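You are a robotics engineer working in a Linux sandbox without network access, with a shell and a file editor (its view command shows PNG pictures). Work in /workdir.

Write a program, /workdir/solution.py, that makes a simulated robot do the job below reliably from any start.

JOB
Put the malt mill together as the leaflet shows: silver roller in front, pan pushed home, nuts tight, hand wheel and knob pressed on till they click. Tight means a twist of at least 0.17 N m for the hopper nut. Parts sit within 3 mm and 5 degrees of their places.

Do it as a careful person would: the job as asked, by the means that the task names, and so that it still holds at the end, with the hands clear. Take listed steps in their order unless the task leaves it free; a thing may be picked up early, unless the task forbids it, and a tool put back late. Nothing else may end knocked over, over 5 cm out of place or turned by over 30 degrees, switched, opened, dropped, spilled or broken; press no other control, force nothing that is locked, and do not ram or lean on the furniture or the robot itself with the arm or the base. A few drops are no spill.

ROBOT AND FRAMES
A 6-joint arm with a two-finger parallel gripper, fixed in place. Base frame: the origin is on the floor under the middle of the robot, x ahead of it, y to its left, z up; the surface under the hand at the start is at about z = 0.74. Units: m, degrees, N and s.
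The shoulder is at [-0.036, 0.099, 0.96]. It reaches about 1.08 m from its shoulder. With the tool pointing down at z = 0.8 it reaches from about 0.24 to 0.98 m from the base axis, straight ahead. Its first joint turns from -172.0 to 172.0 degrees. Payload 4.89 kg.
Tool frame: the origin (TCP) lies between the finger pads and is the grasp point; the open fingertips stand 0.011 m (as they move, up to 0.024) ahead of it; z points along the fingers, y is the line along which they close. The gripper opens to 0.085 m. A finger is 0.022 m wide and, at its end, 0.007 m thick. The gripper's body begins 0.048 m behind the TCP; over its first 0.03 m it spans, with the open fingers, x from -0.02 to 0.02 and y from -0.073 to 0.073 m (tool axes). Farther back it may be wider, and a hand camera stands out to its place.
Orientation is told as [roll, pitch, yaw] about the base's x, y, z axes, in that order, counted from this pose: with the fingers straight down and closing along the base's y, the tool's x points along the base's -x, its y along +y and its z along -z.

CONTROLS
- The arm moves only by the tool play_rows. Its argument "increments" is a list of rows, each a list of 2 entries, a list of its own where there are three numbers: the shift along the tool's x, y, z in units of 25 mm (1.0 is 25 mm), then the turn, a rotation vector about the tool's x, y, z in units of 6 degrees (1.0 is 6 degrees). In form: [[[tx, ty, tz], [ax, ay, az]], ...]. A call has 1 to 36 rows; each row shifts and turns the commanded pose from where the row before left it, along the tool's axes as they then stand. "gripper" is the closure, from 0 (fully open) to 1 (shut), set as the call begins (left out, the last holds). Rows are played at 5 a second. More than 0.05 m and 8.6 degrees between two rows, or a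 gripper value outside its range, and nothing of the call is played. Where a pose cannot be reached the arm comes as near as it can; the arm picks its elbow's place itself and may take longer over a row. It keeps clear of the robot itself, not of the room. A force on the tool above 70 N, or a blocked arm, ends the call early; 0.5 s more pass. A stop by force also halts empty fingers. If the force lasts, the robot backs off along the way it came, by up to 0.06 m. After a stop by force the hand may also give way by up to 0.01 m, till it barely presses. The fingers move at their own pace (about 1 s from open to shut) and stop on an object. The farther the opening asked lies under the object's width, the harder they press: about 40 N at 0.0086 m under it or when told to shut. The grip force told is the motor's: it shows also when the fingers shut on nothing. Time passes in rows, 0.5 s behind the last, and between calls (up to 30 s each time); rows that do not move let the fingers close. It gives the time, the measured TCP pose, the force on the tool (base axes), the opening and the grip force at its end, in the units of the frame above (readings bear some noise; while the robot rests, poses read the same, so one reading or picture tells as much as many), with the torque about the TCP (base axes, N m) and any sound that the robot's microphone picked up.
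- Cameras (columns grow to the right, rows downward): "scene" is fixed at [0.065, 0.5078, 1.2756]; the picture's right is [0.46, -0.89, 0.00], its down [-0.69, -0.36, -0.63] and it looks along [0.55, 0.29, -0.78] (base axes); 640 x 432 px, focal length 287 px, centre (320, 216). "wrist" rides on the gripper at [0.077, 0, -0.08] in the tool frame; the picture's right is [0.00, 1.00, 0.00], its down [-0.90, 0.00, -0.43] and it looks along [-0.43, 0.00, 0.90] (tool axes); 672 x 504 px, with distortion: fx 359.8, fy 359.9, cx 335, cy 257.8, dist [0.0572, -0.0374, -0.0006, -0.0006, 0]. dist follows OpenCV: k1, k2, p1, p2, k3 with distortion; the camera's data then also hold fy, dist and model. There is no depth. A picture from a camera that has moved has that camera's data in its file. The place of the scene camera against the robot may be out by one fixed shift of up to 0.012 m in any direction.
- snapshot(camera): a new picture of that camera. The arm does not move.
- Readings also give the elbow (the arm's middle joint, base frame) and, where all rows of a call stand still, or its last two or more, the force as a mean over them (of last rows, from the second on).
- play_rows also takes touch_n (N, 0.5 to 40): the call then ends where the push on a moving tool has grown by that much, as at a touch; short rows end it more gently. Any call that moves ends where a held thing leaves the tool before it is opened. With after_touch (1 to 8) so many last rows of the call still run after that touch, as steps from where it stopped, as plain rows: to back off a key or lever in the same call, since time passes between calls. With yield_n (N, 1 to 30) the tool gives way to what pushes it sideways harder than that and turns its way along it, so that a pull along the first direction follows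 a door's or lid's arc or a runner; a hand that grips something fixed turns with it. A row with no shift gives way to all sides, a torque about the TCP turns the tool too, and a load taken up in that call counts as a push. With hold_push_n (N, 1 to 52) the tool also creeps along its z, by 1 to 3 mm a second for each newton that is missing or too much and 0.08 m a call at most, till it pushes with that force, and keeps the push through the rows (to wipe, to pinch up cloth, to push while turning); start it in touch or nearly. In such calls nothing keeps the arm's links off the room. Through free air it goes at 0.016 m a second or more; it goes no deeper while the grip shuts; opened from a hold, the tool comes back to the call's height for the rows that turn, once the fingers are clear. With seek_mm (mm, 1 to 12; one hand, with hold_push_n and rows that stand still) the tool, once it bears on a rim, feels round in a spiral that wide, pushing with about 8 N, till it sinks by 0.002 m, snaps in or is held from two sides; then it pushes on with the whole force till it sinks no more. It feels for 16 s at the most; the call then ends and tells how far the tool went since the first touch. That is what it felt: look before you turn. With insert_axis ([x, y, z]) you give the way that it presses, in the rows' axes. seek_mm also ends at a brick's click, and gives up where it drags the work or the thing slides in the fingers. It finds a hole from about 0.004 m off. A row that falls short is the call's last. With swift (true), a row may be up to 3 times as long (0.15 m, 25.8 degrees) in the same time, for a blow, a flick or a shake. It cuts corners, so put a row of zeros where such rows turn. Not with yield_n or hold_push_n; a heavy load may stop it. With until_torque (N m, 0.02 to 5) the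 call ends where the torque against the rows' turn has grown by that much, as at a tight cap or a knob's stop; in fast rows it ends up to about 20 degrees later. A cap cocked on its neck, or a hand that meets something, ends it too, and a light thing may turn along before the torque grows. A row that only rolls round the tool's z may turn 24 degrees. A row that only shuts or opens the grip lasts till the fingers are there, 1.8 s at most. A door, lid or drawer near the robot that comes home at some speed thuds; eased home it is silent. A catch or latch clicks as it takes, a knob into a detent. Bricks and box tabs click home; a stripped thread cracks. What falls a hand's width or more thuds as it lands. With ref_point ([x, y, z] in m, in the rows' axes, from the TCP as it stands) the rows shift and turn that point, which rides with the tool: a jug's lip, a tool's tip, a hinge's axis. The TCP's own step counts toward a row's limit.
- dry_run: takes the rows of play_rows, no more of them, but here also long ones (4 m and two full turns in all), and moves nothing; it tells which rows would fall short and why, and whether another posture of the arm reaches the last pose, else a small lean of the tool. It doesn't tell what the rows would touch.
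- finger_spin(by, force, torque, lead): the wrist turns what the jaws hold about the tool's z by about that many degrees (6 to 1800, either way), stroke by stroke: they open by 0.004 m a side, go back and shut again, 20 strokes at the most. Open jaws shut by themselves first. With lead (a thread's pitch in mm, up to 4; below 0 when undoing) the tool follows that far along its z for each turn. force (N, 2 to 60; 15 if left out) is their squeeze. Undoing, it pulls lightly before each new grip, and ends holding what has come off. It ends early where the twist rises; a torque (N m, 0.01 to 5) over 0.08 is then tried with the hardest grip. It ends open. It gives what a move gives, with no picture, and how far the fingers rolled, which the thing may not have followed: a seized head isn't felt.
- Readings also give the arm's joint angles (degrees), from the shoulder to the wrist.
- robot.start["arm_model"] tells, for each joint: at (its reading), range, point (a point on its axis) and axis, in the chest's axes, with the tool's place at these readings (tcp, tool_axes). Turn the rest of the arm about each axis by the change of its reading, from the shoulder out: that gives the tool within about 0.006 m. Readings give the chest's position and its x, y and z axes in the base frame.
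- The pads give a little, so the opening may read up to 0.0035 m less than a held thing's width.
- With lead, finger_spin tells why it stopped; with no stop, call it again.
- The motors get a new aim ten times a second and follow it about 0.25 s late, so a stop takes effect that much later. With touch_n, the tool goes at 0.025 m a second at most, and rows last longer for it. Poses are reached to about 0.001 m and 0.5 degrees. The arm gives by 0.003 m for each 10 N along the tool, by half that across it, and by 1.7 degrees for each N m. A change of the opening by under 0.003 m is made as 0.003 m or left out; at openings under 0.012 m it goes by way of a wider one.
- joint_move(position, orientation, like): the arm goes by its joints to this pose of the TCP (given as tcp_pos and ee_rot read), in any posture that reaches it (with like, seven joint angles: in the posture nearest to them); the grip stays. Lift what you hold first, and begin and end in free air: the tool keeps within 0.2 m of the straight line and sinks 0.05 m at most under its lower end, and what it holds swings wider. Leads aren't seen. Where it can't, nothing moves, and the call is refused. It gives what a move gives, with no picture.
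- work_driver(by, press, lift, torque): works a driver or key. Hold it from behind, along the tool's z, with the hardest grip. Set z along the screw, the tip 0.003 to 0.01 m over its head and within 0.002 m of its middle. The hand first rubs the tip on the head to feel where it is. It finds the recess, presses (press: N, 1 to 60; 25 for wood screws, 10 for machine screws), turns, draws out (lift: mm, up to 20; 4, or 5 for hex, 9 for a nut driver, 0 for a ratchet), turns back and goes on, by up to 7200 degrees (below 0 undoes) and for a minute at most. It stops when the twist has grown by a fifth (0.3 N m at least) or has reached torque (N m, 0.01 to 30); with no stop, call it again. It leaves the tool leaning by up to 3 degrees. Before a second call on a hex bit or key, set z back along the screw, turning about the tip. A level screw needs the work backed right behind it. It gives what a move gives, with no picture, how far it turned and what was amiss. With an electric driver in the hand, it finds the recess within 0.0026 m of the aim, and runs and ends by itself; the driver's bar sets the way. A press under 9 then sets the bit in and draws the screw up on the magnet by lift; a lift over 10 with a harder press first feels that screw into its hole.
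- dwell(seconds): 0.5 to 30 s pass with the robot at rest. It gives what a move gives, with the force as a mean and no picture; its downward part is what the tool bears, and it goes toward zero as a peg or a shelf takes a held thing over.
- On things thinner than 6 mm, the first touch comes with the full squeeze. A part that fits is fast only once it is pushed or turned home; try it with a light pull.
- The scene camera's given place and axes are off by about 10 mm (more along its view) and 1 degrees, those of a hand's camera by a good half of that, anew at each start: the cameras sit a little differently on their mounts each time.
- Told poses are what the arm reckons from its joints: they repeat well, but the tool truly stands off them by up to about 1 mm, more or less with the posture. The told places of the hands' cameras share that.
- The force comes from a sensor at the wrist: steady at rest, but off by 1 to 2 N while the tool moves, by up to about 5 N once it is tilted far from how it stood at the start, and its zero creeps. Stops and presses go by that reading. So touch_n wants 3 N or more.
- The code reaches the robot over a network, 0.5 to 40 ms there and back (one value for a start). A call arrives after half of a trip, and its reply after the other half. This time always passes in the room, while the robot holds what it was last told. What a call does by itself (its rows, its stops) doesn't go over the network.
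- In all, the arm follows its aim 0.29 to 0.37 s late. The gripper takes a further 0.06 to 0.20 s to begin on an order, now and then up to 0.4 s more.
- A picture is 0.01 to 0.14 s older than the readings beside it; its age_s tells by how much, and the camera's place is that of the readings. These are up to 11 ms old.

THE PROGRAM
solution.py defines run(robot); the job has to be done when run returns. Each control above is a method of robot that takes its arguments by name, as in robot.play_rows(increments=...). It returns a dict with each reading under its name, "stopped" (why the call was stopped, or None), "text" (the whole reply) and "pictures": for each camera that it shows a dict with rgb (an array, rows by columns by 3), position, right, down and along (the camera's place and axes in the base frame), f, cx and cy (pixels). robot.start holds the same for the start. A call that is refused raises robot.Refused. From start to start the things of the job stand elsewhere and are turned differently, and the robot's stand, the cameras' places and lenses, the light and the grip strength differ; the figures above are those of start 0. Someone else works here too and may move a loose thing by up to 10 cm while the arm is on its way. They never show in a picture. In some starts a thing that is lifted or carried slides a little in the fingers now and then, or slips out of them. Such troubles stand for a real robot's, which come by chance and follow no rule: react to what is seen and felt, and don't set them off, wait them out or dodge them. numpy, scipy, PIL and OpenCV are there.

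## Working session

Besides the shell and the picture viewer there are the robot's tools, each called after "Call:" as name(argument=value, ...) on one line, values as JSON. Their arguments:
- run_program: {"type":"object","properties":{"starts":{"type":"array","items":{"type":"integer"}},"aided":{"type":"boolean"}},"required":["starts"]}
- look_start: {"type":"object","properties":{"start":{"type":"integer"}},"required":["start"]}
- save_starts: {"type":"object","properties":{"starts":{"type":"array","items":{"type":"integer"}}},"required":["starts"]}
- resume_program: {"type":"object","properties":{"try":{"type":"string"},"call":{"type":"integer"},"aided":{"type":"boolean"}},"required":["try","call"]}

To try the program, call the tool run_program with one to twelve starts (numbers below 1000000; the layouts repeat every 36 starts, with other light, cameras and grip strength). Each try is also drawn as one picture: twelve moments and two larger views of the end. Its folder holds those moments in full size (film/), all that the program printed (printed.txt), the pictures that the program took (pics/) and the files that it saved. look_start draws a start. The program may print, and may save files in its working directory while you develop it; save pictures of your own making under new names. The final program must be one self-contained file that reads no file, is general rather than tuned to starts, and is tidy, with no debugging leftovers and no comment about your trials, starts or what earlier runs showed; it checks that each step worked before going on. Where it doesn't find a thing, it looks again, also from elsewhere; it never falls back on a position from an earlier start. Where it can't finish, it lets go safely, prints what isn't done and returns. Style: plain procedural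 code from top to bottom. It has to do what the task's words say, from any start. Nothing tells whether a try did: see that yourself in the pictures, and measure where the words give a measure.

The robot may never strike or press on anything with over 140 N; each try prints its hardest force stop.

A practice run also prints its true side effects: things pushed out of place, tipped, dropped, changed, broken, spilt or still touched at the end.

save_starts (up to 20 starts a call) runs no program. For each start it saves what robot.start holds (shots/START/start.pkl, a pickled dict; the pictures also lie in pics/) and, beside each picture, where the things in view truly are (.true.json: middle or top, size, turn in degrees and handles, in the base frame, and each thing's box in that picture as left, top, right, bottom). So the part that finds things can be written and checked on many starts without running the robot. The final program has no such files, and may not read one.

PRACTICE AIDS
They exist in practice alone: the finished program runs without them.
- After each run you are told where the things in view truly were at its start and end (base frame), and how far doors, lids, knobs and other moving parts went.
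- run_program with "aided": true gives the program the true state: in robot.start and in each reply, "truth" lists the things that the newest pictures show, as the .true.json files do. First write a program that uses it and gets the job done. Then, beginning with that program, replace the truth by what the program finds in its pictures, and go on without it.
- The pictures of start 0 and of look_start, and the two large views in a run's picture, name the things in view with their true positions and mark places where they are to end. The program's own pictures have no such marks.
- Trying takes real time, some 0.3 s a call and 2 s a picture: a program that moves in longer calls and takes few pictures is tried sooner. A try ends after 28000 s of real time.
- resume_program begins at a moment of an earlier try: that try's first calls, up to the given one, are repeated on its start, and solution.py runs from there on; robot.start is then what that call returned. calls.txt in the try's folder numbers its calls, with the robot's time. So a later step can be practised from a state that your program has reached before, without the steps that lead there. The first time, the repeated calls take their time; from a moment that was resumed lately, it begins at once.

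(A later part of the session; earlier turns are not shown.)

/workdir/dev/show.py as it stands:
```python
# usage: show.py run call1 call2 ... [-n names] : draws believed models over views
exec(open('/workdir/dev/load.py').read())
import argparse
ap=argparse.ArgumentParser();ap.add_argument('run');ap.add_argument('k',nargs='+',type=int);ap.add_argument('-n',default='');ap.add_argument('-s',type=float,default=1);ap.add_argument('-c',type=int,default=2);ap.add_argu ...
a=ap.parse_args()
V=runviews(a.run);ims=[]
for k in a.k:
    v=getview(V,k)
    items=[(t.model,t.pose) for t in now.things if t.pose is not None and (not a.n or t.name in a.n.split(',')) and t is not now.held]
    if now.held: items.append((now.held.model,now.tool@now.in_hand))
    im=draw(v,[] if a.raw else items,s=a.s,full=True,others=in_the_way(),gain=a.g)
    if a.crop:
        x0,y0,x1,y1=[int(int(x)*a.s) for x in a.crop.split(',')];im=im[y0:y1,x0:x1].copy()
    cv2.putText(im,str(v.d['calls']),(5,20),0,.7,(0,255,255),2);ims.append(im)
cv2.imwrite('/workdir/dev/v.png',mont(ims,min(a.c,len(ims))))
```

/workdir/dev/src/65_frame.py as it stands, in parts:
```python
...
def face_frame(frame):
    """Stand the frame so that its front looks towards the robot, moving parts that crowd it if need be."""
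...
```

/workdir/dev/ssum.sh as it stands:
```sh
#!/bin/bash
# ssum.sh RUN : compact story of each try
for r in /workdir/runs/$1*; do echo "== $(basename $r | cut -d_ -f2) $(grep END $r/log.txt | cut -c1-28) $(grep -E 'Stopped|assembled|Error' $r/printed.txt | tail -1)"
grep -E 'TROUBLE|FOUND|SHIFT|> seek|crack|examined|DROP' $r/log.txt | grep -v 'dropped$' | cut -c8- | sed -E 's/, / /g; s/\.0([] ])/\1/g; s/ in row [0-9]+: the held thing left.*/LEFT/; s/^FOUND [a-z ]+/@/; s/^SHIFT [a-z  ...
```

Call:
run_program(starts=[16,17,25,26,28,29,31,32,33,34,35,14])

```text
start 16: the program ran to its end; ended at 1886 s after 903 calls; force stops 0; side effects: mm drive was dropped, not set down; mm keeper0 was dropped, not set down; mm idler was dropped, not set down; picture: runs/031_start16/film.png
truly, at the start (base frame, m): mill frame middle [0.537, 0.645, 0.808], turned -54.0 degrees; grist pan middle [0.25, 0.663, 0.761], turned 11.0 degrees; drive roller middle [0.665, 0.411, 0.762], turned -152.0 degrees; idle roller middle [0.726, 0.47, 0.762], turned -152.0 degrees; bearing keeper middle [0.674, 0.6, 0.755], turned 149.0 degrees; bearing keeper middle [0.51, 0.417, 0.755], turned -124.0 degrees; malt hopper middle [0.305, 0.938, 0.777], turned 83.0 degrees; finger guard middle [0.44, 0.547, 0.751], turned -136.0 degrees; hopper lid middle [0.414, 0.754, 0.753], turned 53.0 degrees; hopper nut middle [0.309, 0.563, 0.752], turned 119.0 degrees; hopper nut middle [0.348, 0.475, 0.752], turned 154.0 degrees; hand wheel middle [0.602, 0.3, 0.76], turned -19.0 degrees; roller knob middle [0.075, 0.815, 0.753], turned -127.0 degrees
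truly, at the end (base frame, m): mill frame middle [0.517, 0.625, 0.808], turned -36.0 degrees; grist pan middle [0.509, 0.613, 0.773], turned -36.0 degrees; drive roller middle [0.516, 0.606, 0.825], turned -126.0 degrees; idle roller middle [0.519, 0.645, 0.825], turned 54.0 degrees; bearing keeper middle [0.466, 0.663, 0.846], turned 144.0 degrees; bearing keeper middle [0.569, 0.588, 0.846], turned -36.0 degrees; malt hopper middle [0.517, 0.626, 0.898], turned 144.0 degrees; hopper lid middle [0.516, 0.625, 0.942], turned -36.0 degrees; hopper nut middle [0.569, 0.588, 0.877], turned -152.0 degrees; hopper nut middle [0.466, 0.663, 0.877], turned 28.0 degrees; hand wheel middle [0.592, 0.551, 0.825], turned 54.0 degrees; roller knob middle [0.449, 0.696, 0.825], turned -126.0 degrees
Attempt 1 with the pan: dropped.
Attempt 1 with the black roller: dropped.
Attempt 1 with the silver roller: dropped.
Attempt 2 with the silver roller: the hand cannot get at the silver roller.
Attempt 3 with the silver roller: the hand cannot get at the silver roller.
Attempt 4 with the silver roller: the hand cannot get at the silver roller.
Attempt 5 with the silver roller: the hand cannot get at the silver roller.
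Attempt 6 with the silver roller: the hand cannot get at the silver roller.
Attempt 1 with the keeper: dropped.
Attempt 1 with the hopper: dropped.
Attempt 1 with the nut: dropped.
Attempt 1 with the nut: dropped.
Attempt 2 with the nut: the arm was stopped on its way: stopped in row 21: the held thing left the tool; the commanded pose is now the measured one.
Attempt 1 with the knob: dropped.
The mill is assembled.

start 17: the program ran to its end; ended at 3320 s after 1434 calls; force stops 0; side effects: mm idler was dropped, not set down; mm drive was dropped, not set down; mm hopper was dropped, not set down; mm keeper0 was dropped, not set down; picture: runs/031_start17/film.png
truly, at the start (base frame, m): mill frame middle [0.475, 0.533, 0.808], turned -117.0 degrees; grist pan middle [0.225, 0.551, 0.761], turned -50.0 degrees; drive roller middle [0.648, 0.308, 0.762], turned -113.0 degrees; idle roller middle [0.659, 0.392, 0.762], turned -113.0 degrees; bearing keeper middle [0.296, 0.409, 0.755], turned -140.0 degrees; bearing keeper middle [0.455, 0.341, 0.755], turned 168.0 degrees; malt hopper middle [0.307, 0.712, 0.777], turned -106.0 degrees; finger guard middle [0.069, 0.661, 0.751], turned 169.0 degrees; hopper lid middle [0.05, 0.803, 0.753], turned 101.0 degrees; hopper nut middle [0.364, 0.598, 0.752], turned 56.0 degrees; hopper nut middle [0.339, 0.475, 0.752], turned 28.0 degrees; hand wheel middle [0.533, 0.227, 0.76], turned -11.0 degrees; roller knob middle [0.185, 0.644, 0.753], turned 107.0 degrees
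truly, at the end (base frame, m): mill frame middle [0.479, 0.531, 0.808], turned -39.0 degrees; grist pan middle [0.469, 0.52, 0.773], turned -39.0 degrees; drive roller middle [0.477, 0.511, 0.825], turned -129.0 degrees; idle roller middle [0.481, 0.551, 0.825], turned 51.0 degrees; bearing keeper middle [0.43, 0.572, 0.846], turned 141.0 degrees; bearing keeper middle [0.528, 0.491, 0.846], turned 141.0 degrees; malt hopper middle [0.479, 0.532, 0.898], turned -39.0 degrees; hopper lid middle [0.478, 0.531, 0.942], turned -39.0 degrees; hopper nut middle [0.429, 0.572, 0.877], turned 0.0 degrees; hopper nut middle [0.529, 0.491, 0.877], turned 80.0 degrees; hand wheel middle [0.533, 0.227, 0.76], turned -11.0 degrees; roller knob middle [0.28, 0.67, 0.753], turned -79.0 degrees
Attempt 1 with the pan: dropped.
Attempt 1 with the black roller: dropped.
Attempt 1 with the silver roller: dropped.
Attempt 1 with the keeper: dropped.
Attempt 2 with the keeper: the arm was stopped on its way: stopped in row 4: the held thing left the tool; the commanded pose is now the measured one.
Attempt 1 with the keeper: dropped.
Attempt 1 with the hopper: dropped.
Attempt 1 with the nut: dropped.
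Attempt 1 with the guard: dropped.
Attempt 1 with the knob: dropped.
Attempt 2 with the knob: the arm was stopped on its way: stopped in row 5: the held thing left the tool; the commanded pose is now the measured one.
Attempt 3 with the knob: the knob does not go on to its seat.
Attempt 4 with the knob: the knob does not go on to its seat.
Attempt 5 with the knob: the knob does not go on to its seat.
Attempt 6 with the knob: the knob does not go on to its seat.
Attempt 7 with the knob: the knob does not go on to its seat.
Attempt 8 with the knob: the knob does not go on to its seat.
Attempt 9 with the knob: the knob does not go on to its seat.
Attempt 10 with the knob: the knob does not go on to its seat.
Attempt 11 with the knob: the knob does not go on to its seat.
Attempt 12 with the knob: the knob does not go on to its seat.
Stopped: no attempt with the knob worked.
Not fitted: knob, hand wheel.

start 25: the program ran to its end; ended at 1649 s after 788 calls; force stops 0; side effects: mm keeper0 on the floor; mm keeper0 was dropped, not set down; mm drive was dropped, not set down; picture: runs/031_start25/film.png
truly, at the start (base frame, m): mill frame middle [0.579, 0.592, 0.808], turned 0.0 degrees; grist pan middle [0.36, 0.634, 0.761], turned -57.0 degrees; drive roller middle [0.728, 0.404, 0.762], turned -157.0 degrees; idle roller middle [0.793, 0.457, 0.762], turned -157.0 degrees; bearing keeper middle [0.506, 0.364, 0.755], turned 105.0 degrees; bearing keeper middle [0.752, 0.204, 0.755], turned 78.0 degrees; malt hopper middle [0.454, 0.93, 0.777], turned 172.0 degrees; finger guard middle [0.218, 0.74, 0.751], turned 62.0 degrees; hopper lid middle [0.309, 0.846, 0.753], turned -54.0 degrees; hopper nut middle [0.452, 0.518, 0.752],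 turned -10.0 degrees; hopper nut middle [0.379, 0.446, 0.752], turned 137.0 degrees; hand wheel middle [0.679, 0.282, 0.76], turned 162.0 degrees; roller knob middle [0.376, 0.795, 0.753], turned 162.0 degrees
truly, at the end (base frame, m): mill frame middle [0.58, 0.552, 0.808], turned -43.0 degrees; grist pan middle [0.569, 0.541, 0.773], turned -43.0 degrees; drive roller middle [0.577, 0.532, 0.825], turned 47.0 degrees; idle roller middle [0.582, 0.573, 0.825], turned -133.0 degrees; bearing keeper middle [0.349, 0.31, 0.015], turned 110.0 degrees; bearing keeper middle [0.752, 0.204, 0.755], turned 78.0 degrees; malt hopper middle [0.454, 0.93, 0.777], turned 172.0 degrees; finger guard middle [0.218, 0.74, 0.751], turned 62.0 degrees; hopper lid middle [0.309, 0.846, 0.753], turned -54.0 degrees; hopper nut middle [0.452, 0.518, 0.752], turned -10.0 degrees; hopper nut middle [0.379, 0.446, 0.752], turned 137.0 degrees; hand wheel middle [0.679, 0.282, 0.76], turned 162.0 degrees; roller knob middle [0.376, 0.795, 0.753], turned 162.0 degrees
Attempt 1 with the pan: dropped.
Attempt 1 with the black roller: dropped.
Attempt 2 with the black roller: the hand cannot get at the black roller.
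Attempt 3 with the black roller: the hand cannot get at the black roller.
Attempt 4 with the black roller: the hand cannot get at the black roller.
Attempt 5 with the black roller: the hand cannot get at the black roller.
Attempt 1 with the silver roller: dropped.
Attempt 1 with the keeper: dropped.
Attempt 2 with the keeper: the keeper was not found.
Attempt 3 with the keeper: the keeper was not found.
Attempt 4 with the keeper: the keeper was not found.
Attempt 5 with the keeper: the keeper was not found.
Attempt 6 with the keeper: the keeper was not found.
Attempt 7 with the keeper: the keeper was not found.
Attempt 8 with the keeper: the keeper was not found.
Attempt 9 with the keeper: the keeper was not found.
Attempt 10 with the keeper: the keeper was not found.
Attempt 11 with the keeper: the keeper was not found.
Attempt 12 with the keeper: the keeper was not found.
Stopped: no attempt with the keeper worked.
Not fitted: keeper, keeper, hopper, nut, nut, guard, lid, knob, hand wheel.

start 26: the program ran to its end; ended at 1049 s after 431 calls; force stops 0; side effects: mm drive on the floor; mm wheel on the floor; picture: runs/031_start26/film.png
truly, at the start (base frame, m): mill frame middle [0.547, 0.56, 0.808], turned -137.0 degrees; grist pan middle [0.287, 0.569, 0.761], turned -44.0 degrees; drive roller middle [0.733, 0.329, 0.762], turned -109.0 degrees; idle roller middle [0.738, 0.414, 0.762], turned -109.0 degrees; bearing keeper middle [0.542, 0.353, 0.755], turned 62.0 degrees; bearing keeper middle [0.443, 0.374, 0.755], turned -66.0 degrees; malt hopper middle [0.385, 0.721, 0.777], turned 104.0 degrees; finger guard middle [0.207, 0.855, 0.751], turned 76.0 degrees; hopper lid middle [0.092, 0.737, 0.753], turned -121.0 degrees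; hopper nut middle [0.328, 0.456, 0.752], turned 93.0 degrees; hopper nut middle [0.387, 0.56, 0.752], turned 134.0 degrees; hand wheel middle [0.617, 0.204, 0.76], turned 135.0 degrees; roller knob middle [0.212, 0.631, 0.753], turned 120.0 degrees
truly, at the end (base frame, m): mill frame middle [0.526, 0.52, 0.808], turned -42.0 degrees; grist pan middle [0.516, 0.509, 0.773], turned -42.0 degrees; drive roller middle [0.436, -0.059, 0.016], turned 94.0 degrees; idle roller middle [0.53, 0.539, 0.825], turned -132.0 degrees; bearing keeper middle [0.542, 0.353, 0.755], turned 62.0 degrees; bearing keeper middle [0.443, 0.374, 0.755], turned -66.0 degrees; malt hopper middle [0.385, 0.721, 0.777], turned 104.0 degrees; finger guard middle [0.207, 0.855, 0.751], turned 76.0 degrees; hopper lid middle [0.092, 0.737, 0.753], turned -121.0 degrees; hopper nut middle [0.328, 0.456, 0.752], turned 93.0 degrees; hopper nut middle [0.387, 0.56, 0.752], turned 134.0 degrees; hand wheel middle [0.485, 0.127, 0.012], turned 37.0 degrees; roller knob middle [0.212, 0.631, 0.753], turned 120.0 degrees
Attempt 1 with the pan: the arm was stopped on its way: stopped in row 17: the held thing left the tool; the commanded pose is now the measured one.
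Attempt 1 with the black roller: dropped.
Attempt 1 with the silver roller: the hand cannot get at the silver roller.
Attempt 2 with the silver roller: dropped.
Attempt 3 with the silver roller: the hand cannot get at the silver roller.
Attempt 4 with the silver roller: the hand cannot get at the silver roller.
Attempt 5 with the silver roller: the hand cannot get at the silver roller.
Attempt 6 with the silver roller: the hand cannot get at the silver roller.
Attempt 7 with the silver roller: the hand cannot get at the silver roller.
Attempt 8 with the silver roller: the hand cannot get at the silver roller.
Attempt 9 with the silver roller: the hand cannot get at the silver roller.
Attempt 10 with the silver roller: the hand cannot get at the silver roller.
Attempt 11 with the silver roller: the hand cannot get at the silver roller.
Attempt 12 with the silver roller: the hand cannot get at the silver roller.
Stopped: no attempt with the silver roller worked.
Not fitted: silver roller, keeper, keeper, hopper, nut, nut, guard, lid, knob, hand wheel.

start 28: the program ran to its end; ended at 735 s after 285 calls; force stops 0; side effects: none; picture: runs/031_start28/film.png
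truly, at the start (base frame, m): mill frame middle [0.325, 0.61, 0.808], turned 37.0 degrees; grist pan middle [0.168, 0.681, 0.761], turned -55.0 degrees; drive roller middle [0.563, 0.424, 0.762], turned -135.0 degrees; idle roller middle [0.604, 0.499, 0.762], turned -135.0 degrees; bearing keeper middle [0.449, 0.518, 0.755], turned 82.0 degrees; bearing keeper middle [0.398, 0.398, 0.755], turned 178.0 degrees; malt hopper middle [0.281, 0.822, 0.777], turned -104.0 degrees; finger guard middle [0.045, 0.701, 0.751], turned -53.0 degrees; hopper lid middle [-0.036, 0.806, 0.753], turned 57.0 degrees; hopper nut middle [0.209, 0.517, 0.752], turned 116.0 degrees; hopper nut middle [0.248, 0.479, 0.752], turned 109.0 degrees; hand wheel middle [0.549, 0.29, 0.76], turned -60.0 degrees; roller knob middle [0.132, 0.741, 0.753], turned 43.0 degrees
truly, at the end (base frame, m): mill frame middle [0.325, 0.611, 0.808], turned -23.0 degrees; grist pan middle [0.318, 0.597, 0.773], turned -23.0 degrees; drive roller middle [0.563, 0.424, 0.762], turned -135.0 degrees; idle roller middle [0.629, 0.616, 0.756], turned 47.0 degrees; bearing keeper middle [0.449, 0.518, 0.755], turned 82.0 degrees; bearing keeper middle [0.398, 0.398, 0.755], turned 178.0 degrees; malt hopper middle [0.281, 0.822, 0.777], turned -104.0 degrees; finger guard middle [0.045, 0.701, 0.751], turned -53.0 degrees; hopper lid middle [-0.036, 0.806, 0.753], turned 57.0 degrees; hopper nut middle [0.209, 0.517, 0.752], turned 116.0 degrees; hopper nut middle [0.248, 0.479, 0.752], turned 109.0 degrees; hand wheel middle [0.549, 0.29, 0.76], turned -60.0 degrees; roller knob middle [0.132, 0.741, 0.753], turned 43.0 degrees; roller rest middle [0.584, 0.462, 0.745], turned -44.0 degrees
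Attempt 1 with the pan: dropped.
Attempt 1 with the black roller: dropped.
Attempt 2 with the black roller: the hand cannot get at the black roller.
Attempt 3 with the black roller: the hand cannot get at the black roller.
Attempt 4 with the black roller: the hand cannot get at the black roller.
Attempt 5 with the black roller: the hand cannot get at the black roller.
Attempt 6 with the black roller: the hand cannot get at the black roller.
Attempt 7 with the black roller: the hand cannot get at the black roller.
Attempt 8 with the black roller: the hand cannot get at the black roller.
Attempt 9 with the black roller: the hand cannot get at the black roller.
Attempt 10 with the black roller: the hand cannot get at the black roller.
Attempt 11 with the black roller: the hand cannot get at the black roller.
Attempt 12 with the black roller: the hand cannot get at the black roller.
Stopped: no attempt with the black roller worked.
Not fitted: black roller, silver roller, keeper, keeper, hopper, nut, nut, guard, lid, knob, hand wheel.

start 29: the program ran to its end; ended at 1675 s after 784 calls; force stops 0; side effects: mm keeper0 on the floor; mm pan was dropped, not set down; mm keeper1 was dropped, not set down; mm keeper0 was dropped, not set down; picture: runs/031_start29/film.png
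truly, at the start (base frame, m): mill frame middle [0.466, 0.555, 0.808], turned 138.0 degrees; grist pan middle [0.257, 0.619, 0.761], turned 11.0 degrees; drive roller middle [0.667, 0.291, 0.762], turned -146.0 degrees; idle roller middle [0.722, 0.355, 0.762], turned -146.0 degrees; bearing keeper middle [0.608, 0.059, 0.755], turned -134.0 degrees; bearing keeper middle [0.428, 0.271, 0.755], turned -72.0 degrees; malt hopper middle [0.418, 0.783, 0.777], turned 71.0 degrees; finger guard middle [0.302, 0.904, 0.751], turned -148.0 degrees; hopper lid middle [0.063, 0.705, 0.753], turned -42.0 degrees; hopper nut middle [0.36, 0.45, 0.752], turned 73.0 degrees; hopper nut middle [0.443, 0.377, 0.752], turned 113.0 degrees; hand wheel middle [0.586, 0.194, 0.76], turned 127.0 degrees; roller knob middle [0.147, 0.779, 0.753], turned -57.0 degrees
truly, at the end (base frame, m): mill frame middle [0.467, 0.555, 0.808], turned -36.0 degrees; grist pan middle [0.457, 0.541, 0.773], turned -36.0 degrees; drive roller middle [0.468, 0.535, 0.825], turned 54.0 degrees; idle roller middle [0.469, 0.575, 0.825], turned -126.0 degrees; bearing keeper middle [0.416, 0.593, 0.846], turned -36.0 degrees; malt hopper middle [0.418, 0.783, 0.777], turned 71.0 degrees; finger guard middle [0.302, 0.904, 0.751], turned -148.0 degrees; hopper lid middle [0.063, 0.705, 0.753], turned -42.0 degrees; hopper nut middle [0.428, 0.436, 0.752], turned -25.0 degrees; hopper nut middle [0.443, 0.377, 0.752], turned 113.0 degrees; hand wheel middle [0.586, 0.194, 0.76], turned 127.0 degrees; roller knob middle [0.147, 0.779, 0.753], turned -57.0 degrees
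Attempt 1 with the pan: dropped.
Attempt 2 with the pan: the hand cannot get at the pan.
Attempt 3 with the pan: the hand cannot get at the pan.
Attempt 4 with the pan: the hand cannot get at the pan.
Attempt 1 with the black roller: dropped.
Attempt 2 with the black roller: the hand cannot get at the black roller.
Attempt 1 with the silver roller: dropped.
Attempt 1 with the keeper: dropped.
Attempt 1 with the keeper: dropped.
Attempt 2 with the keeper: the hand cannot get at the keeper.
Attempt 3 with the keeper: the keeper was not found.
Attempt 4 with the keeper: the keeper was not found.
Attempt 5 with the keeper: the keeper was not found.
Attempt 6 with the keeper: the keeper was not found.
Attempt 7 with the keeper: the keeper was not found.
Attempt 8 with the keeper: the keeper was not found.
Attempt 9 with the keeper: the keeper was not found.
Attempt 10 with the keeper: the keeper was not found.
Attempt 11 with the keeper: the keeper was not found.
Attempt 12 with the keeper: the hand cannot get at the keeper.
Stopped: no attempt with the keeper worked.
Not fitted: keeper, hopper, nut, nut, guard, lid, knob, hand wheel.

start 31: the program ran to its end; ended at 667 s after 252 calls; force stops 0; side effects: none; picture: runs/031_start31/film.png
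truly, at the start (base frame, m): mill frame middle [0.504, 0.512, 0.808], turned -133.0 degrees; grist pan middle [0.287, 0.563, 0.761], turned -1.0 degrees; drive roller middle [0.703, 0.333, 0.762], turned -156.0 degrees; idle roller middle [0.768, 0.388, 0.762], turned -156.0 degrees; bearing keeper middle [0.426, 0.32, 0.755], turned -159.0 degrees; bearing keeper middle [0.565, 0.39, 0.755], turned -13.0 degrees; malt hopper middle [0.392, 0.765, 0.777], turned 6.0 degrees; finger guard middle [0.262, 0.885, 0.751], turned 30.0 degrees; hopper lid middle [0.193, 0.653, 0.753], turned 159.0 degrees; hopper nut middle [0.402, 0.611, 0.752], turned 125.0 degrees; hopper nut middle [0.35, 0.467, 0.752], turned 136.0 degrees; hand wheel middle [0.596, 0.249, 0.76], turned -18.0 degrees; roller knob middle [0.18, 0.805, 0.753], turned 116.0 degrees
truly, at the end (base frame, m): mill frame middle [0.484, 0.512, 0.808], turned -40.0 degrees; grist pan middle [0.475, 0.5, 0.773], turned -40.0 degrees; drive roller middle [0.701, 0.332, 0.762], turned 25.0 degrees; idle roller middle [0.697, 0.417, 0.758], turned -129.0 degrees; bearing keeper middle [0.426, 0.32, 0.755], turned -159.0 degrees; bearing keeper middle [0.565, 0.39, 0.755], turned -13.0 degrees; malt hopper middle [0.392, 0.765, 0.777], turned 6.0 degrees; finger guard middle [0.262, 0.885, 0.751], turned 30.0 degrees; hopper lid middle [0.193, 0.653, 0.753], turned 159.0 degrees; hopper nut middle [0.402, 0.611, 0.752], turned 125.0 degrees; hopper nut middle [0.35, 0.467, 0.752], turned 136.0 degrees; hand wheel middle [0.596, 0.249, 0.76], turned -18.0 degrees; roller knob middle [0.18, 0.805, 0.753], turned 116.0 degrees
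Attempt 1 with the black roller: dropped.
Attempt 2 with the black roller: the hand cannot get at the black roller.
Attempt 3 with the black roller: the hand cannot get at the black roller.
Attempt 4 with the black roller: the hand cannot get at the black roller.
Attempt 5 with the black roller: the hand cannot get at the black roller.
Attempt 6 with the black roller: the hand cannot get at the black roller.
Attempt 7 with the black roller: the hand cannot get at the black roller.
Attempt 8 with the black roller: the hand cannot get at the black roller.
Attempt 9 with the black roller: the hand cannot get at the black roller.
Attempt 10 with the black roller: the hand cannot get at the black roller.
Attempt 11 with the black roller: the hand cannot get at the black roller.
Attempt 12 with the black roller: the hand cannot get at the black roller.
Stopped: no attempt with the black roller worked.
Not fitted: black roller, silver roller, keeper, keeper, hopper, nut, nut, guard, lid, knob, hand wheel.

start 32: the program ran to its end; ended at 1951 s after 942 calls; force stops 0; side effects: none; picture: runs/031_start32/film.png
truly, at the start (base frame, m): mill frame middle [0.603, 0.59, 0.808], turned -52.0 degrees; grist pan middle [0.323, 0.591, 0.761], turned -166.0 degrees; drive roller middle [0.752, 0.357, 0.762], turned -116.0 degrees; idle roller middle [0.766, 0.441, 0.762], turned -116.0 degrees; bearing keeper middle [0.46, 0.546, 0.755], turned -49.0 degrees; bearing keeper middle [0.735, 0.226, 0.755], turned -21.0 degrees; malt hopper middle [0.476, 0.907, 0.777], turned -148.0 degrees; finger guard middle [0.466, 0.698, 0.751], turned -145.0 degrees; hopper lid middle [0.236, 0.872, 0.753], turned -109.0 degrees; hopper nut middle [0.395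, 0.663, 0.752], turned 113.0 degrees; hopper nut middle [0.557, 0.454, 0.752], turned -111.0 degrees; hand wheel middle [0.618, 0.242, 0.76], turned -114.0 degrees; roller knob middle [0.348, 0.729, 0.753], turned 137.0 degrees
truly, at the end (base frame, m): mill frame middle [0.574, 0.577, 0.808], turned -49.0 degrees; grist pan middle [0.563, 0.567, 0.773], turned -48.0 degrees; drive roller middle [0.569, 0.558, 0.825], turned -139.0 degrees; idle roller middle [0.58, 0.596, 0.825], turned -139.0 degrees; bearing keeper middle [0.533, 0.625, 0.846], turned -49.0 degrees; bearing keeper middle [0.617, 0.529, 0.846], turned -48.0 degrees; malt hopper middle [0.574, 0.577, 0.898], turned -49.0 degrees; hopper lid middle [0.574, 0.577, 0.942], turned 132.0 degrees; hopper nut middle [0.532, 0.625, 0.877], turned -9.0 degrees; hopper nut middle [0.616, 0.529, 0.877], turned -43.0 degrees; hand wheel middle [0.63, 0.487, 0.825], turned -139.0 degrees; roller knob middle [0.523, 0.661, 0.825], turned 41.0 degrees
Attempt 1 with the silver roller: dropped.
Attempt 1 with the keeper: the fingers met something on their way to the keeper.
Attempt 2 with the keeper: dropped.
Attempt 1 with the keeper: dropped.
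Attempt 1 with the hopper: dropped.
Attempt 2 with the hopper: the hand cannot get at the hopper.
Attempt 3 with the hopper: the hand cannot get at the hopper.
Attempt 1 with the nut: dropped.
Attempt 1 with the guard: dropped.
Attempt 1 with the lid: dropped.
Attempt 1 with the knob: dropped.
The mill is assembled.

start 33: the program ran to its end; ended at 1902 s after 690 calls; force stops 0; side effects: none; picture: runs/031_start33/film.png
truly, at the start (base frame, m): mill frame middle [0.549, 0.483, 0.808], turned -7.0 degrees; grist pan middle [0.305, 0.519, 0.761], turned -39.0 degrees; drive roller middle [0.72, 0.305, 0.762], turned -135.0 degrees; idle roller middle [0.761, 0.379, 0.762], turned -135.0 degrees; bearing keeper middle [0.592, 0.318, 0.755], turned 136.0 degrees; bearing keeper middle [0.473, 0.293, 0.755], turned -163.0 degrees; malt hopper middle [0.445, 0.67, 0.777], turned 20.0 degrees; finger guard middle [0.199, 0.625, 0.751], turned 46.0 degrees; hopper lid middle [0.12, 0.766, 0.753], turned 63.0 degrees; hopper nut middle [0.366, 0.42, 0.752], turned 59.0 degrees; hopper nut middle [0.433, 0.387, 0.752], turned 144.0 degrees; hand wheel middle [0.722, 0.161, 0.76], turned 37.0 degrees; roller knob middle [0.279, 0.718, 0.753], turned 150.0 degrees; roller rest middle [0.741, 0.342, 0.745], turned -45.0 degrees
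truly, at the end (base frame, m): mill frame middle [0.549, 0.483, 0.808], turned -46.0 degrees; grist pan middle [0.538, 0.473, 0.773], turned -46.0 degrees; drive roller middle [0.546, 0.463, 0.825], turned 44.0 degrees; idle roller middle [0.553, 0.502, 0.825], turned -136.0 degrees; bearing keeper middle [0.594, 0.438, 0.846], turned 135.0 degrees; bearing keeper middle [0.505, 0.529, 0.846], turned 135.0 degrees; malt hopper middle [0.594, 0.586, 0.78], turned -36.0 degrees; finger guard middle [0.199, 0.625, 0.751], turned 46.0 degrees; hopper lid middle [0.12, 0.766, 0.753], turned 63.0 degrees; hopper nut middle [0.366, 0.42, 0.752], turned 59.0 degrees; hopper nut middle [0.433, 0.387, 0.752], turned 144.0 degrees; hand wheel middle [0.722, 0.161, 0.76], turned 37.0 degrees; roller knob middle [0.279, 0.718, 0.753], turned 150.0 degrees
Attempt 1 with the silver roller: dropped.
Attempt 1 with the keeper: dropped.
Attempt 1 with the keeper: dropped.
Attempt 1 with the hopper: dropped.
Attempt 2 with the hopper: the hand cannot get at the hopper.
Attempt 3 with the hopper: the hand cannot get at the hopper.
Attempt 4 with the hopper: the hand cannot get at the hopper.
Attempt 5 with the hopper: the hand cannot get at the hopper.
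Attempt 6 with the hopper: the hand cannot get at the hopper.
Attempt 7 with the hopper: the hand cannot get at the hopper.
Attempt 8 with the hopper: the hand cannot get at the hopper.
Attempt 9 with the hopper: the hand cannot get at the hopper.
Attempt 10 with the hopper: the hand cannot get at the hopper.
Attempt 11 with the hopper: the hopper was not found.
Attempt 12 with the hopper: the hopper was not found.
Stopped: no attempt with the hopper worked.
Not fitted: hopper, nut, nut, guard, lid, knob, hand wheel.

start 34: the program ran to its end; ended at 1594 s after 792 calls; force stops 0; side effects: none; picture: runs/031_start34/film.png
truly, at the start (base frame, m): mill frame middle [0.557, 0.623, 0.808], turned -8.0 degrees; grist pan middle [0.329, 0.59, 0.761], turned -44.0 degrees; drive roller middle [0.772, 0.412, 0.762], turned -150.0 degrees; idle roller middle [0.832, 0.472, 0.762], turned -150.0 degrees; bearing keeper middle [0.492, 0.303, 0.755], turned -123.0 degrees; bearing keeper middle [0.628, 0.404, 0.755], turned 171.0 degrees; malt hopper middle [0.447, 0.82, 0.777], turned -40.0 degrees; finger guard middle [0.38, 0.722, 0.751], turned 80.0 degrees; hopper lid middle [0.168, 0.9, 0.753], turned 94.0 degrees; hopper nut middle [0.431, 0.455, 0.752], turned -165.0 degrees; hopper nut middle [0.459, 0.388, 0.752], turned 111.0 degrees; hand wheel middle [0.643, 0.285, 0.76], turned 150.0 degrees; roller knob middle [0.208, 0.675, 0.753], turned -31.0 degrees
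truly, at the end (base frame, m): mill frame middle [0.518, 0.543, 0.808], turned -40.0 degrees; grist pan middle [0.508, 0.532, 0.773], turned -40.0 degrees; drive roller middle [0.516, 0.524, 0.825], turned 50.0 degrees; idle roller middle [0.52, 0.562, 0.825], turned 50.0 degrees; bearing keeper middle [0.469, 0.585, 0.846], turned -40.0 degrees; bearing keeper middle [0.568, 0.502, 0.846], turned -40.0 degrees; malt hopper middle [0.519, 0.544, 0.898], turned -40.0 degrees; hopper lid middle [0.519, 0.544, 0.942], turned -40.0 degrees; hopper nut middle [0.469, 0.584, 0.877], turned 90.0 degrees; hopper nut middle [0.567, 0.502, 0.877], turned -167.0 degrees; hand wheel middle [0.588, 0.464, 0.825], turned -131.0 degrees; roller knob middle [0.454, 0.618, 0.825], turned -130.0 degrees
Attempt 1 with the pan: dropped.
Attempt 1 with the silver roller: dropped.
Attempt 1 with the keeper: the keeper is not where it was.
Attempt 2 with the keeper: dropped.
Attempt 1 with the hopper: dropped.
Attempt 2 with the hopper: the hopper is not between the fingers.
Attempt 1 with the lid: dropped.
Attempt 1 with the knob: dropped.
The mill is assembled.

start 35: the program ran to its end; ended at 1904 s after 912 calls; force stops 0; side effects: none; picture: runs/031_start35/film.png
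truly, at the start (base frame, m): mill frame middle [0.493, 0.631, 0.808], turned -54.0 degrees; grist pan middle [0.244, 0.587, 0.761], turned -31.0 degrees; drive roller middle [0.632, 0.384, 0.762], turned -128.0 degrees; idle roller middle [0.664, 0.463, 0.762], turned -128.0 degrees; bearing keeper middle [0.485, 0.445, 0.755], turned -61.0 degrees; bearing keeper middle [0.414, 0.357, 0.755], turned 167.0 degrees; malt hopper middle [0.308, 0.801, 0.777], turned 178.0 degrees; finger guard middle [0.058, 0.844, 0.751], turned 115.0 degrees; hopper lid middle [0.114, 0.703, 0.753], turned 35.0 degrees; hopper nut middle [0.413, 0.487, 0.752], turned 118.0 degrees; hopper nut middle [0.316, 0.447, 0.752], turned -25.0 degrees; hand wheel middle [0.56, 0.275, 0.76], turned 100.0 degrees; roller knob middle [0.22, 0.699, 0.753], turned -76.0 degrees; roller rest middle [0.648, 0.423, 0.745], turned -38.0 degrees
truly, at the end (base frame, m): mill frame middle [0.433, 0.611, 0.808], turned -31.0 degrees; grist pan middle [0.424, 0.599, 0.773], turned -31.0 degrees; drive roller middle [0.433, 0.592, 0.825], turned 59.0 degrees; idle roller middle [0.432, 0.631, 0.825], turned -121.0 degrees; bearing keeper middle [0.487, 0.579, 0.846], turned -31.0 degrees; bearing keeper middle [0.378, 0.644, 0.846], turned 149.0 degrees; malt hopper middle [0.433, 0.611, 0.898], turned 149.0 degrees; hopper lid middle [0.433, 0.611, 0.942], turned -31.0 degrees; hopper nut middle [0.487, 0.578, 0.877], turned -167.0 degrees; hopper nut middle [0.378, 0.645, 0.877], turned 10.0 degrees; hand wheel middle [0.513, 0.543, 0.825], turned 59.0 degrees; roller knob middle [0.358, 0.676, 0.825], turned -121.0 degrees; roller rest middle [0.648, 0.424, 0.745], turned -38.0 degrees
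Attempt 1 with the black roller: dropped.
Attempt 1 with the keeper: dropped.
Attempt 1 with the keeper: the keeper is not between the fingers.
Attempt 1 with the hopper: dropped.
Attempt 1 with the nut: the nut is not in the fingers as it was taken.
Attempt 2 with the nut: the nut cannot be taken for fitting.
Attempt 1 with the guard: dropped.
Attempt 1 with the knob: dropped.
The mill is assembled.

start 14: the program ran to its end; ended at 3154 s after 1327 calls; force stops 0; side effects: none; picture: runs/031_start14/film.png
truly, at the start (base frame, m): mill frame middle [0.528, 0.554, 0.808], turned -136.0 degrees; grist pan middle [0.244, 0.504, 0.761], turned -50.0 degrees; drive roller middle [0.668, 0.374, 0.762], turned -136.0 degrees; idle roller middle [0.711, 0.447, 0.762], turned -136.0 degrees; bearing keeper middle [0.4, 0.451, 0.755], turned 82.0 degrees; bearing keeper middle [0.37, 0.545, 0.755], turned -132.0 degrees; malt hopper middle [0.361, 0.757, 0.777], turned 0.0 degrees; finger guard middle [0.178, 0.774, 0.751], turned 114.0 degrees; hopper lid middle [0.006, 0.851, 0.753], turned -28.0 degrees; hopper nut middle [0.329, 0.615, 0.752], turned -127.0 degrees; hopper nut middle [0.346, 0.375, 0.752], turned 100.0 degrees; hand wheel middle [0.572, 0.22, 0.76], turned -58.0 degrees; roller knob middle [0.073, 0.722, 0.753], turned 82.0 degrees
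truly, at the end (base frame, m): mill frame middle [0.509, 0.555, 0.808], turned -54.0 degrees; grist pan middle [0.496, 0.546, 0.773], turned -54.0 degrees; drive roller middle [0.502, 0.535, 0.825], turned -144.0 degrees; idle roller middle [0.516, 0.574, 0.825], turned -144.0 degrees; bearing keeper middle [0.547, 0.503, 0.846], turned 127.0 degrees; bearing keeper middle [0.471, 0.607, 0.846], turned 127.0 degrees; malt hopper middle [0.509, 0.555, 0.898], turned -53.0 degrees; finger guard middle [0.178, 0.774, 0.751], turned 114.0 degrees; hopper lid middle [0.006, 0.851, 0.753], turned -28.0 degrees; hopper nut middle [0.471, 0.606, 0.877], turned 86.0 degrees; hopper nut middle [0.499, 0.351, 0.752], turned 100.0 degrees; hand wheel middle [0.571, 0.214, 0.76], turned -57.0 degrees; roller knob middle [0.073, 0.722, 0.753], turned 82.0 degrees
Attempt 1 with the pan: dropped.
Attempt 1 with the black roller: dropped.
Attempt 2 with the black roller: the hand cannot get at the black roller.
Attempt 3 with the black roller: the hand cannot get at the black roller.
Attempt 4 with the black roller: the hand cannot get at the black roller.
Attempt 5 with the black roller: the hand cannot get at the black roller.
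Attempt 6 with the black roller: the hand cannot get at the black roller.
Attempt 7 with the black roller: the hand cannot get at the black roller.
Attempt 8 with the black roller: the hand cannot get at the black roller.
Attempt 9 with the black roller: the hand cannot get at the black roller.
Attempt 10 with the black roller: the hand cannot get at the black roller.
Attempt 11 with the black roller: the hand cannot get at the black roller.
Attempt 1 with the silver roller: dropped.
Attempt 2 with the silver roller: the hand cannot get at the silver roller.
Attempt 3 with the silver roller: the hand cannot get at the silver roller.
Attempt 4 with the silver roller: the hand cannot get at the silver roller.
Attempt 5 with the silver roller: the hand cannot get at the silver roller.
Attempt 6 with the silver roller: the hand cannot get at the silver roller.
Attempt 7 with the silver roller: the hand cannot get at the silver roller.
Attempt 8 with the silver roller: the fingers missed the silver roller.
Attempt 9 with the silver roller: the hand cannot get at the silver roller.
Attempt 10 with the silver roller: the hand cannot get at the silver roller.
Attempt 11 with the silver roller: the hand cannot get at the silver roller.
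Attempt 1 with the keeper: dropped.
Attempt 1 with the nut: dropped.
Attempt 2 with the nut: the hand cannot get at the nut.
Attempt 3 with the nut: the hand cannot get at the nut.
Attempt 4 with the nut: the hand cannot get at the nut.
Attempt 5 with the nut: the hand cannot get at the nut.
Attempt 6 with the nut: the hand cannot get at the nut.
Attempt 7 with the nut: the hand cannot get at the nut.
Attempt 8 with the nut: the hand cannot get at the nut.
Attempt 9 with the nut: the hand cannot get at the nut.
Attempt 10 with the nut: the hand cannot get at the nut.
Attempt 11 with the nut: the hand cannot get at the nut.
Attempt 12 with the nut: the hand cannot get at the nut.
Stopped: no attempt with the nut worked.
Not fitted: nut, guard, lid, knob, hand wheel.
```

```bash
cd /workdir
sed -i 's/cut -c1-${W:-420}/sed -E "s\/![a-z ]+: the hand cannot get at the [a-z]+( roller| wheel)?\/NOGET\/g" | cut -c1-${W:-420}/' dev/ssum.sh; W=260 dev/ssum.sh 031 | grep -E '==|NOGET|!'
```

```text
== start14 3153.7 END cpu 1143 #1327 mo Stopped: no attempt with the nut worked.
black roller @[182 212 30]t4 NOGET @[15 253 45]t2 NOGET @[72 232 115]t0 NOGET @[250 205 10]t3 NOGET @[19 210 94]t51 NOGET @[272 260 85]t7 NOGET @[25 209 91]t43 NOGET @[151 187 12]t2 NOGET @[-6 242 37]t5 NOGET @[259 322 54]t17 NOGET @[-11 17 85]t1
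silver roller @[65 250 65]t54 NOGET @[236 305 91]t11 NOGET @[50 238 103]t23 NOGET @[242 303 75]t19 NOGET @[70 266 101]t14 NOGET @[253 259 70]t25 NOGET @[316 268 95]t23 sh 32->23 !silver roller: the fingers missed the silver roller @[50 217 79]t38 NOGET @[256 2
nut @[101 -137 12]t179 sh 25->90 @[28 162 14]t34 NOGET @[-16 48 63]t122 NOGET @[12 161 23]t156 NOGET @[23 162 13]t128 NOGET @[-23 39 66]t136 NOGET @[26 161 16]t53 NOGET @[-23 40 79]t117 NOGET @[19 163 16]t64 NOGET @[-15 36 74]t106 NOGET @[7 160 22]t149 NOGET @
== start16 1886.2 END cpu 307 #903 moun The mill is assembled.
silver roller @[156 234 9]t32 NOGET @[401 209 84]t13 NOGET @[121 238 51]t32 NOGET @[380 246 45]t29 NOGET @[122 313 35]t19 NOGET @[249 -156 16]t0
nut @[-131 -173 13]t0 !nut: LEFT @[219 -118 13]t89 sh 25->0 @[381 -166 13]t0
== start17 3320.0 END cpu 346 #1434 mou Stopped: no attempt with the knob worked.
keeper @[-64 -187 16]t0 !keeper: LEFT @[-77 -231 12]t90 sh 68->20 @[-189 -138 16]t0
knob @[-280 89 13]t90 sh 28->20 !knob: LEFT @[-245 -17 14]t0 > seek #852 > seek #864 > seek #876 !knob: the knob does not go on to its seat @[-244 -19 14]t0 > seek #917 > seek #929 > seek #941 !knob: the knob does not go on to its seat @[-244 -18 14]t0 > seek 
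== start25 1648.6 END cpu 625 #788 moun Stopped: no attempt with the keeper worked.
black roller @[186 184 12]t4 NOGET @[212 189 14]t2 NOGET @[6 244 64]t15 NOGET @[36 188 12]t9 NOGET @[-10 17 85]t1 ex black roller 0.58 0.59
keeper !keeper: the keeper was not found !keeper: the keeper was not found !keeper: the keeper was not found !keeper: the keeper was not found !keeper: the keeper was not found !keeper: the keeper was not found !keeper: the keeper was not found !keeper: the ke
== start26 1048.8 END cpu 395 #431 moun Stopped: no attempt with the silver roller worked.
!pan: LEFT @[-9 -125 26]t8 ex pan 0.55 0.65
black roller @[229 66 22]t0 NOGET @[281 -3 22]t0
silver roller @[190 234 16]t0 NOGET @[316 298 86]t26 NOGET @[65 326 50]t9 NOGET @[312 307 57]t2 NOGET @[95 250 -1]t22 NOGET @[35 337 49]t5 NOGET @[301 316 56]t17 NOGET @[289 223 19]t1 NOGET @[140 339 59]t16 NOGET @[314 250 68]t19 NOGET 
== start28  735.4 END cpu 282 #285 moun Stopped: no attempt with the black roller worked.
black roller @[278 125 15]t0 NOGET @[278 125 15]t0 NOGET @[278 125 15]t0 NOGET @[278 125 15]t0 NOGET @[278 125 15]t0 NOGET @[278 125 15]t0 NOGET @[278 125 16]t0 NOGET @[278 125 15]t0 NOGET @[278 125 15]t0 NOGET @[278 125 15]t0 NOGET @[278 125 15]t0 NOGET 
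== start29 1675.2 END cpu 579 #784 moun Stopped: no attempt with the keeper worked.
 pan @[50 200 14]t52 NOGET @[277 182 84]t146 NOGET @[75 246 86]t58 NOGET @[-10 -133 26]t7
black roller @[180 151 42]t10 NOGET @[325 -11 22]t0
keeper @[261 119 25]t42 NOGET !keeper: the keeper was not found !keeper: the keeper was not found !keeper: the keeper was not found !keeper: the keeper was not found !keeper: the keeper was not found !keeper: the keeper was not found !keeper: the keeper was no
== start31  666.7 END cpu 259 #252 moun Stopped: no attempt with the black roller worked.
 black roller @[225 62 17]t7 NOGET @[225 62 17]t7 NOGET @[225 62 18]t7 NOGET @[225 62 17]t7 NOGET @[225 62 18]t7 NOGET @[225 62 17]t8 NOGET @[225 62 17]t7 NOGET @[225 62 18]t8 NOGET @[225 62 18]t8 NOGET @[225 62 17]t8 NOGET @[269 294 82]t3 NOGET 
== start32 1950.8 END cpu 358 #942 moun The mill is assembled.
 silver roller @[311 -105 16]t0 !keeper: the fingers met something on their way to the keeper @[-63 -103 25]t58 sh 22->0
hopper @[301 362 81]t145 NOGET @[125 260 52]t27 NOGET @[-239 85 41]t57 sh 54->0 @[432 -43 37]t0
== start33 1902.3 END cpu 995 #690 moun Stopped: no attempt with the hopper worked.
hopper @[-18 285 16]t113 NOGET @[36 294 66]t123 NOGET @[262 337 78]t135 NOGET @[315 367 67]t68 NOGET @[73 300 61]t32 NOGET @[303 364 68]t150 NOGET @[290 334 71]t22 NOGET @[48 288 51]t169 NOGET @[292 349 72]t137 NOGET !hopper: the hopper was not found !hopper: 
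== start34 1594.3 END cpu 226 #792 moun The mill is assembled.
silver roller @[269 12 16]t0 !keeper: the keeper is not where it was @[156 -17 25]t58 sh 22->0
hopper @[-215 168 36]t0 !hopper: the hopper is not between the fingers @[-294 123 37]t0 > seek #510
== start35 1903.9 END cpu 335 #912 moun The mill is assembled.
keeper @[-39 -18 128]t0 !keeper: the keeper is not between the fingers @[200 -55 15]t0
hopper @[-206 97 36]t0 !nut: the nut is not in the fingers as it was taken @[64 -59 24]t178 sh 25->136 @[145 -181 12]t179 sh 25->138 @[161 -178 12]t179 sh 25->137 @[443 -205 12]t179 sh 25->137 @[447 -202 12]t179 sh 25->179 @[436 -196 12]t179 sh 25->90 @[519 63
```

```bash
cd /workdir && for r in runs/02[4-9]* runs/03*; do [ -f $r/log.txt ] && awk -v R=$(basename $r) '/> take /{n=$0; sub(/.*> take /,"",n); sub(/ #.*/,"",n); N[n]++} /TROUBLE/&&/left the tool|slipped/{print "SLIP",n} END{for(k in N) print "TAKE",N[k],k}' $r/log.txt; done | awk '/^SLIP/{$1="";S[$0]++} /^TAKE/{c=$2;$1="";$2="";sub(/^ /,"");T[$0]+=c} END{for(k in T) print k,T[k],S[k]+0}'; python3 dev/show.py 031_start14 $(grep -A14 'DROP black' runs/031_start14*/log.txt | grep -o '#[0-9]* look' | tr -d '#look' | head -4) -n 'leaflet,black roller' -c 2 -s 0.9; grep -A32 'DROP black' runs/031_start14*/log.txt | grep -v look | cut -c1-130 | sed 's/, / /g'
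```

```text
 nut 90 3
 lid 40 4
 guard 40 0
 silver roller 49 1
 knob 54 4
 hopper 57 2
 keeper 108 8
 black roller 48 0
 hand wheel 37 1
 frame 33 0
 pan 51 1
 423.2 DROP black roller 13 18
 423.2 TROUBLE black roller [1.0 16.0 142.0] dropped
 423.2 > clear_hand #174 cpu 149
 426.7 #175 8 {'touch_n': 12.0} F [0.2 0.2 -0.4] w 22.1  
 426.7 > find_mill #175 cpu 149
 432.6    fit frame [0.2 0.2 -0.1 0.0 0.0 0.1] 0.90
 432.6 > search black roller #178 cpu 149
 440.8        black roller 0.35 0.26 [693.0 443.0 736.0] -142
 440.8        black roller 0.35 0.22 [697.0 446.0 732.0] 50
 440.8        black roller 0.35 0.30 [718.0 487.0 741.0] -92
 440.8        black roller 0.34 0.30 [718.0 418.0 732.0] -127
 440.8        black roller 0.34 0.28 [693.0 449.0 745.0] 85
 440.8        black roller 0.34 0.32 [716.0 479.0 745.0] 95
 440.8        black roller 0.33 0.31 [733.0 467.0 749.0] -149
 440.8        black roller 0.33 0.24 [706.0 428.0 740.0] -131
 440.8        black roller 0.31 0.26 [755.0 455.0 735.0] -126
 440.8        black roller 0.30 0.31 [715.0 518.0 739.0] -25
 440.8        black roller 0.29 0.35 [677.0 544.0 742.0] 122
 440.8        black roller 0.28 0.37 [708.0 518.0 740.0] -71
 440.8        black roller 0.28 0.33 [685.0 539.0 745.0] -69
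 440.8        black roller 0.28 0.38 [681.0 562.0 739.0] -36
 440.8        black roller 0.28 0.26 [657.0 442.0 737.0] 0
 440.8        black roller 0.27 0.16 [735.0 403.0 745.0] -176
 440.8        black roller 0.27 0.29 [764.0 441.0 745.0] -180
 440.8        black roller 0.25 0.31 [641.0 574.0 746.0] -24
 440.8        black roller 0.22 0.25 [663.0 557.0 747.0] -19
 440.8        black roller 0.21 0.12 [309.0 614.0 742.0] 171
 440.8       stray black roller [510.0 551.0 857.0] 0.30
 440.8       stray black roller [798.0 511.0 761.0] 0.28
```

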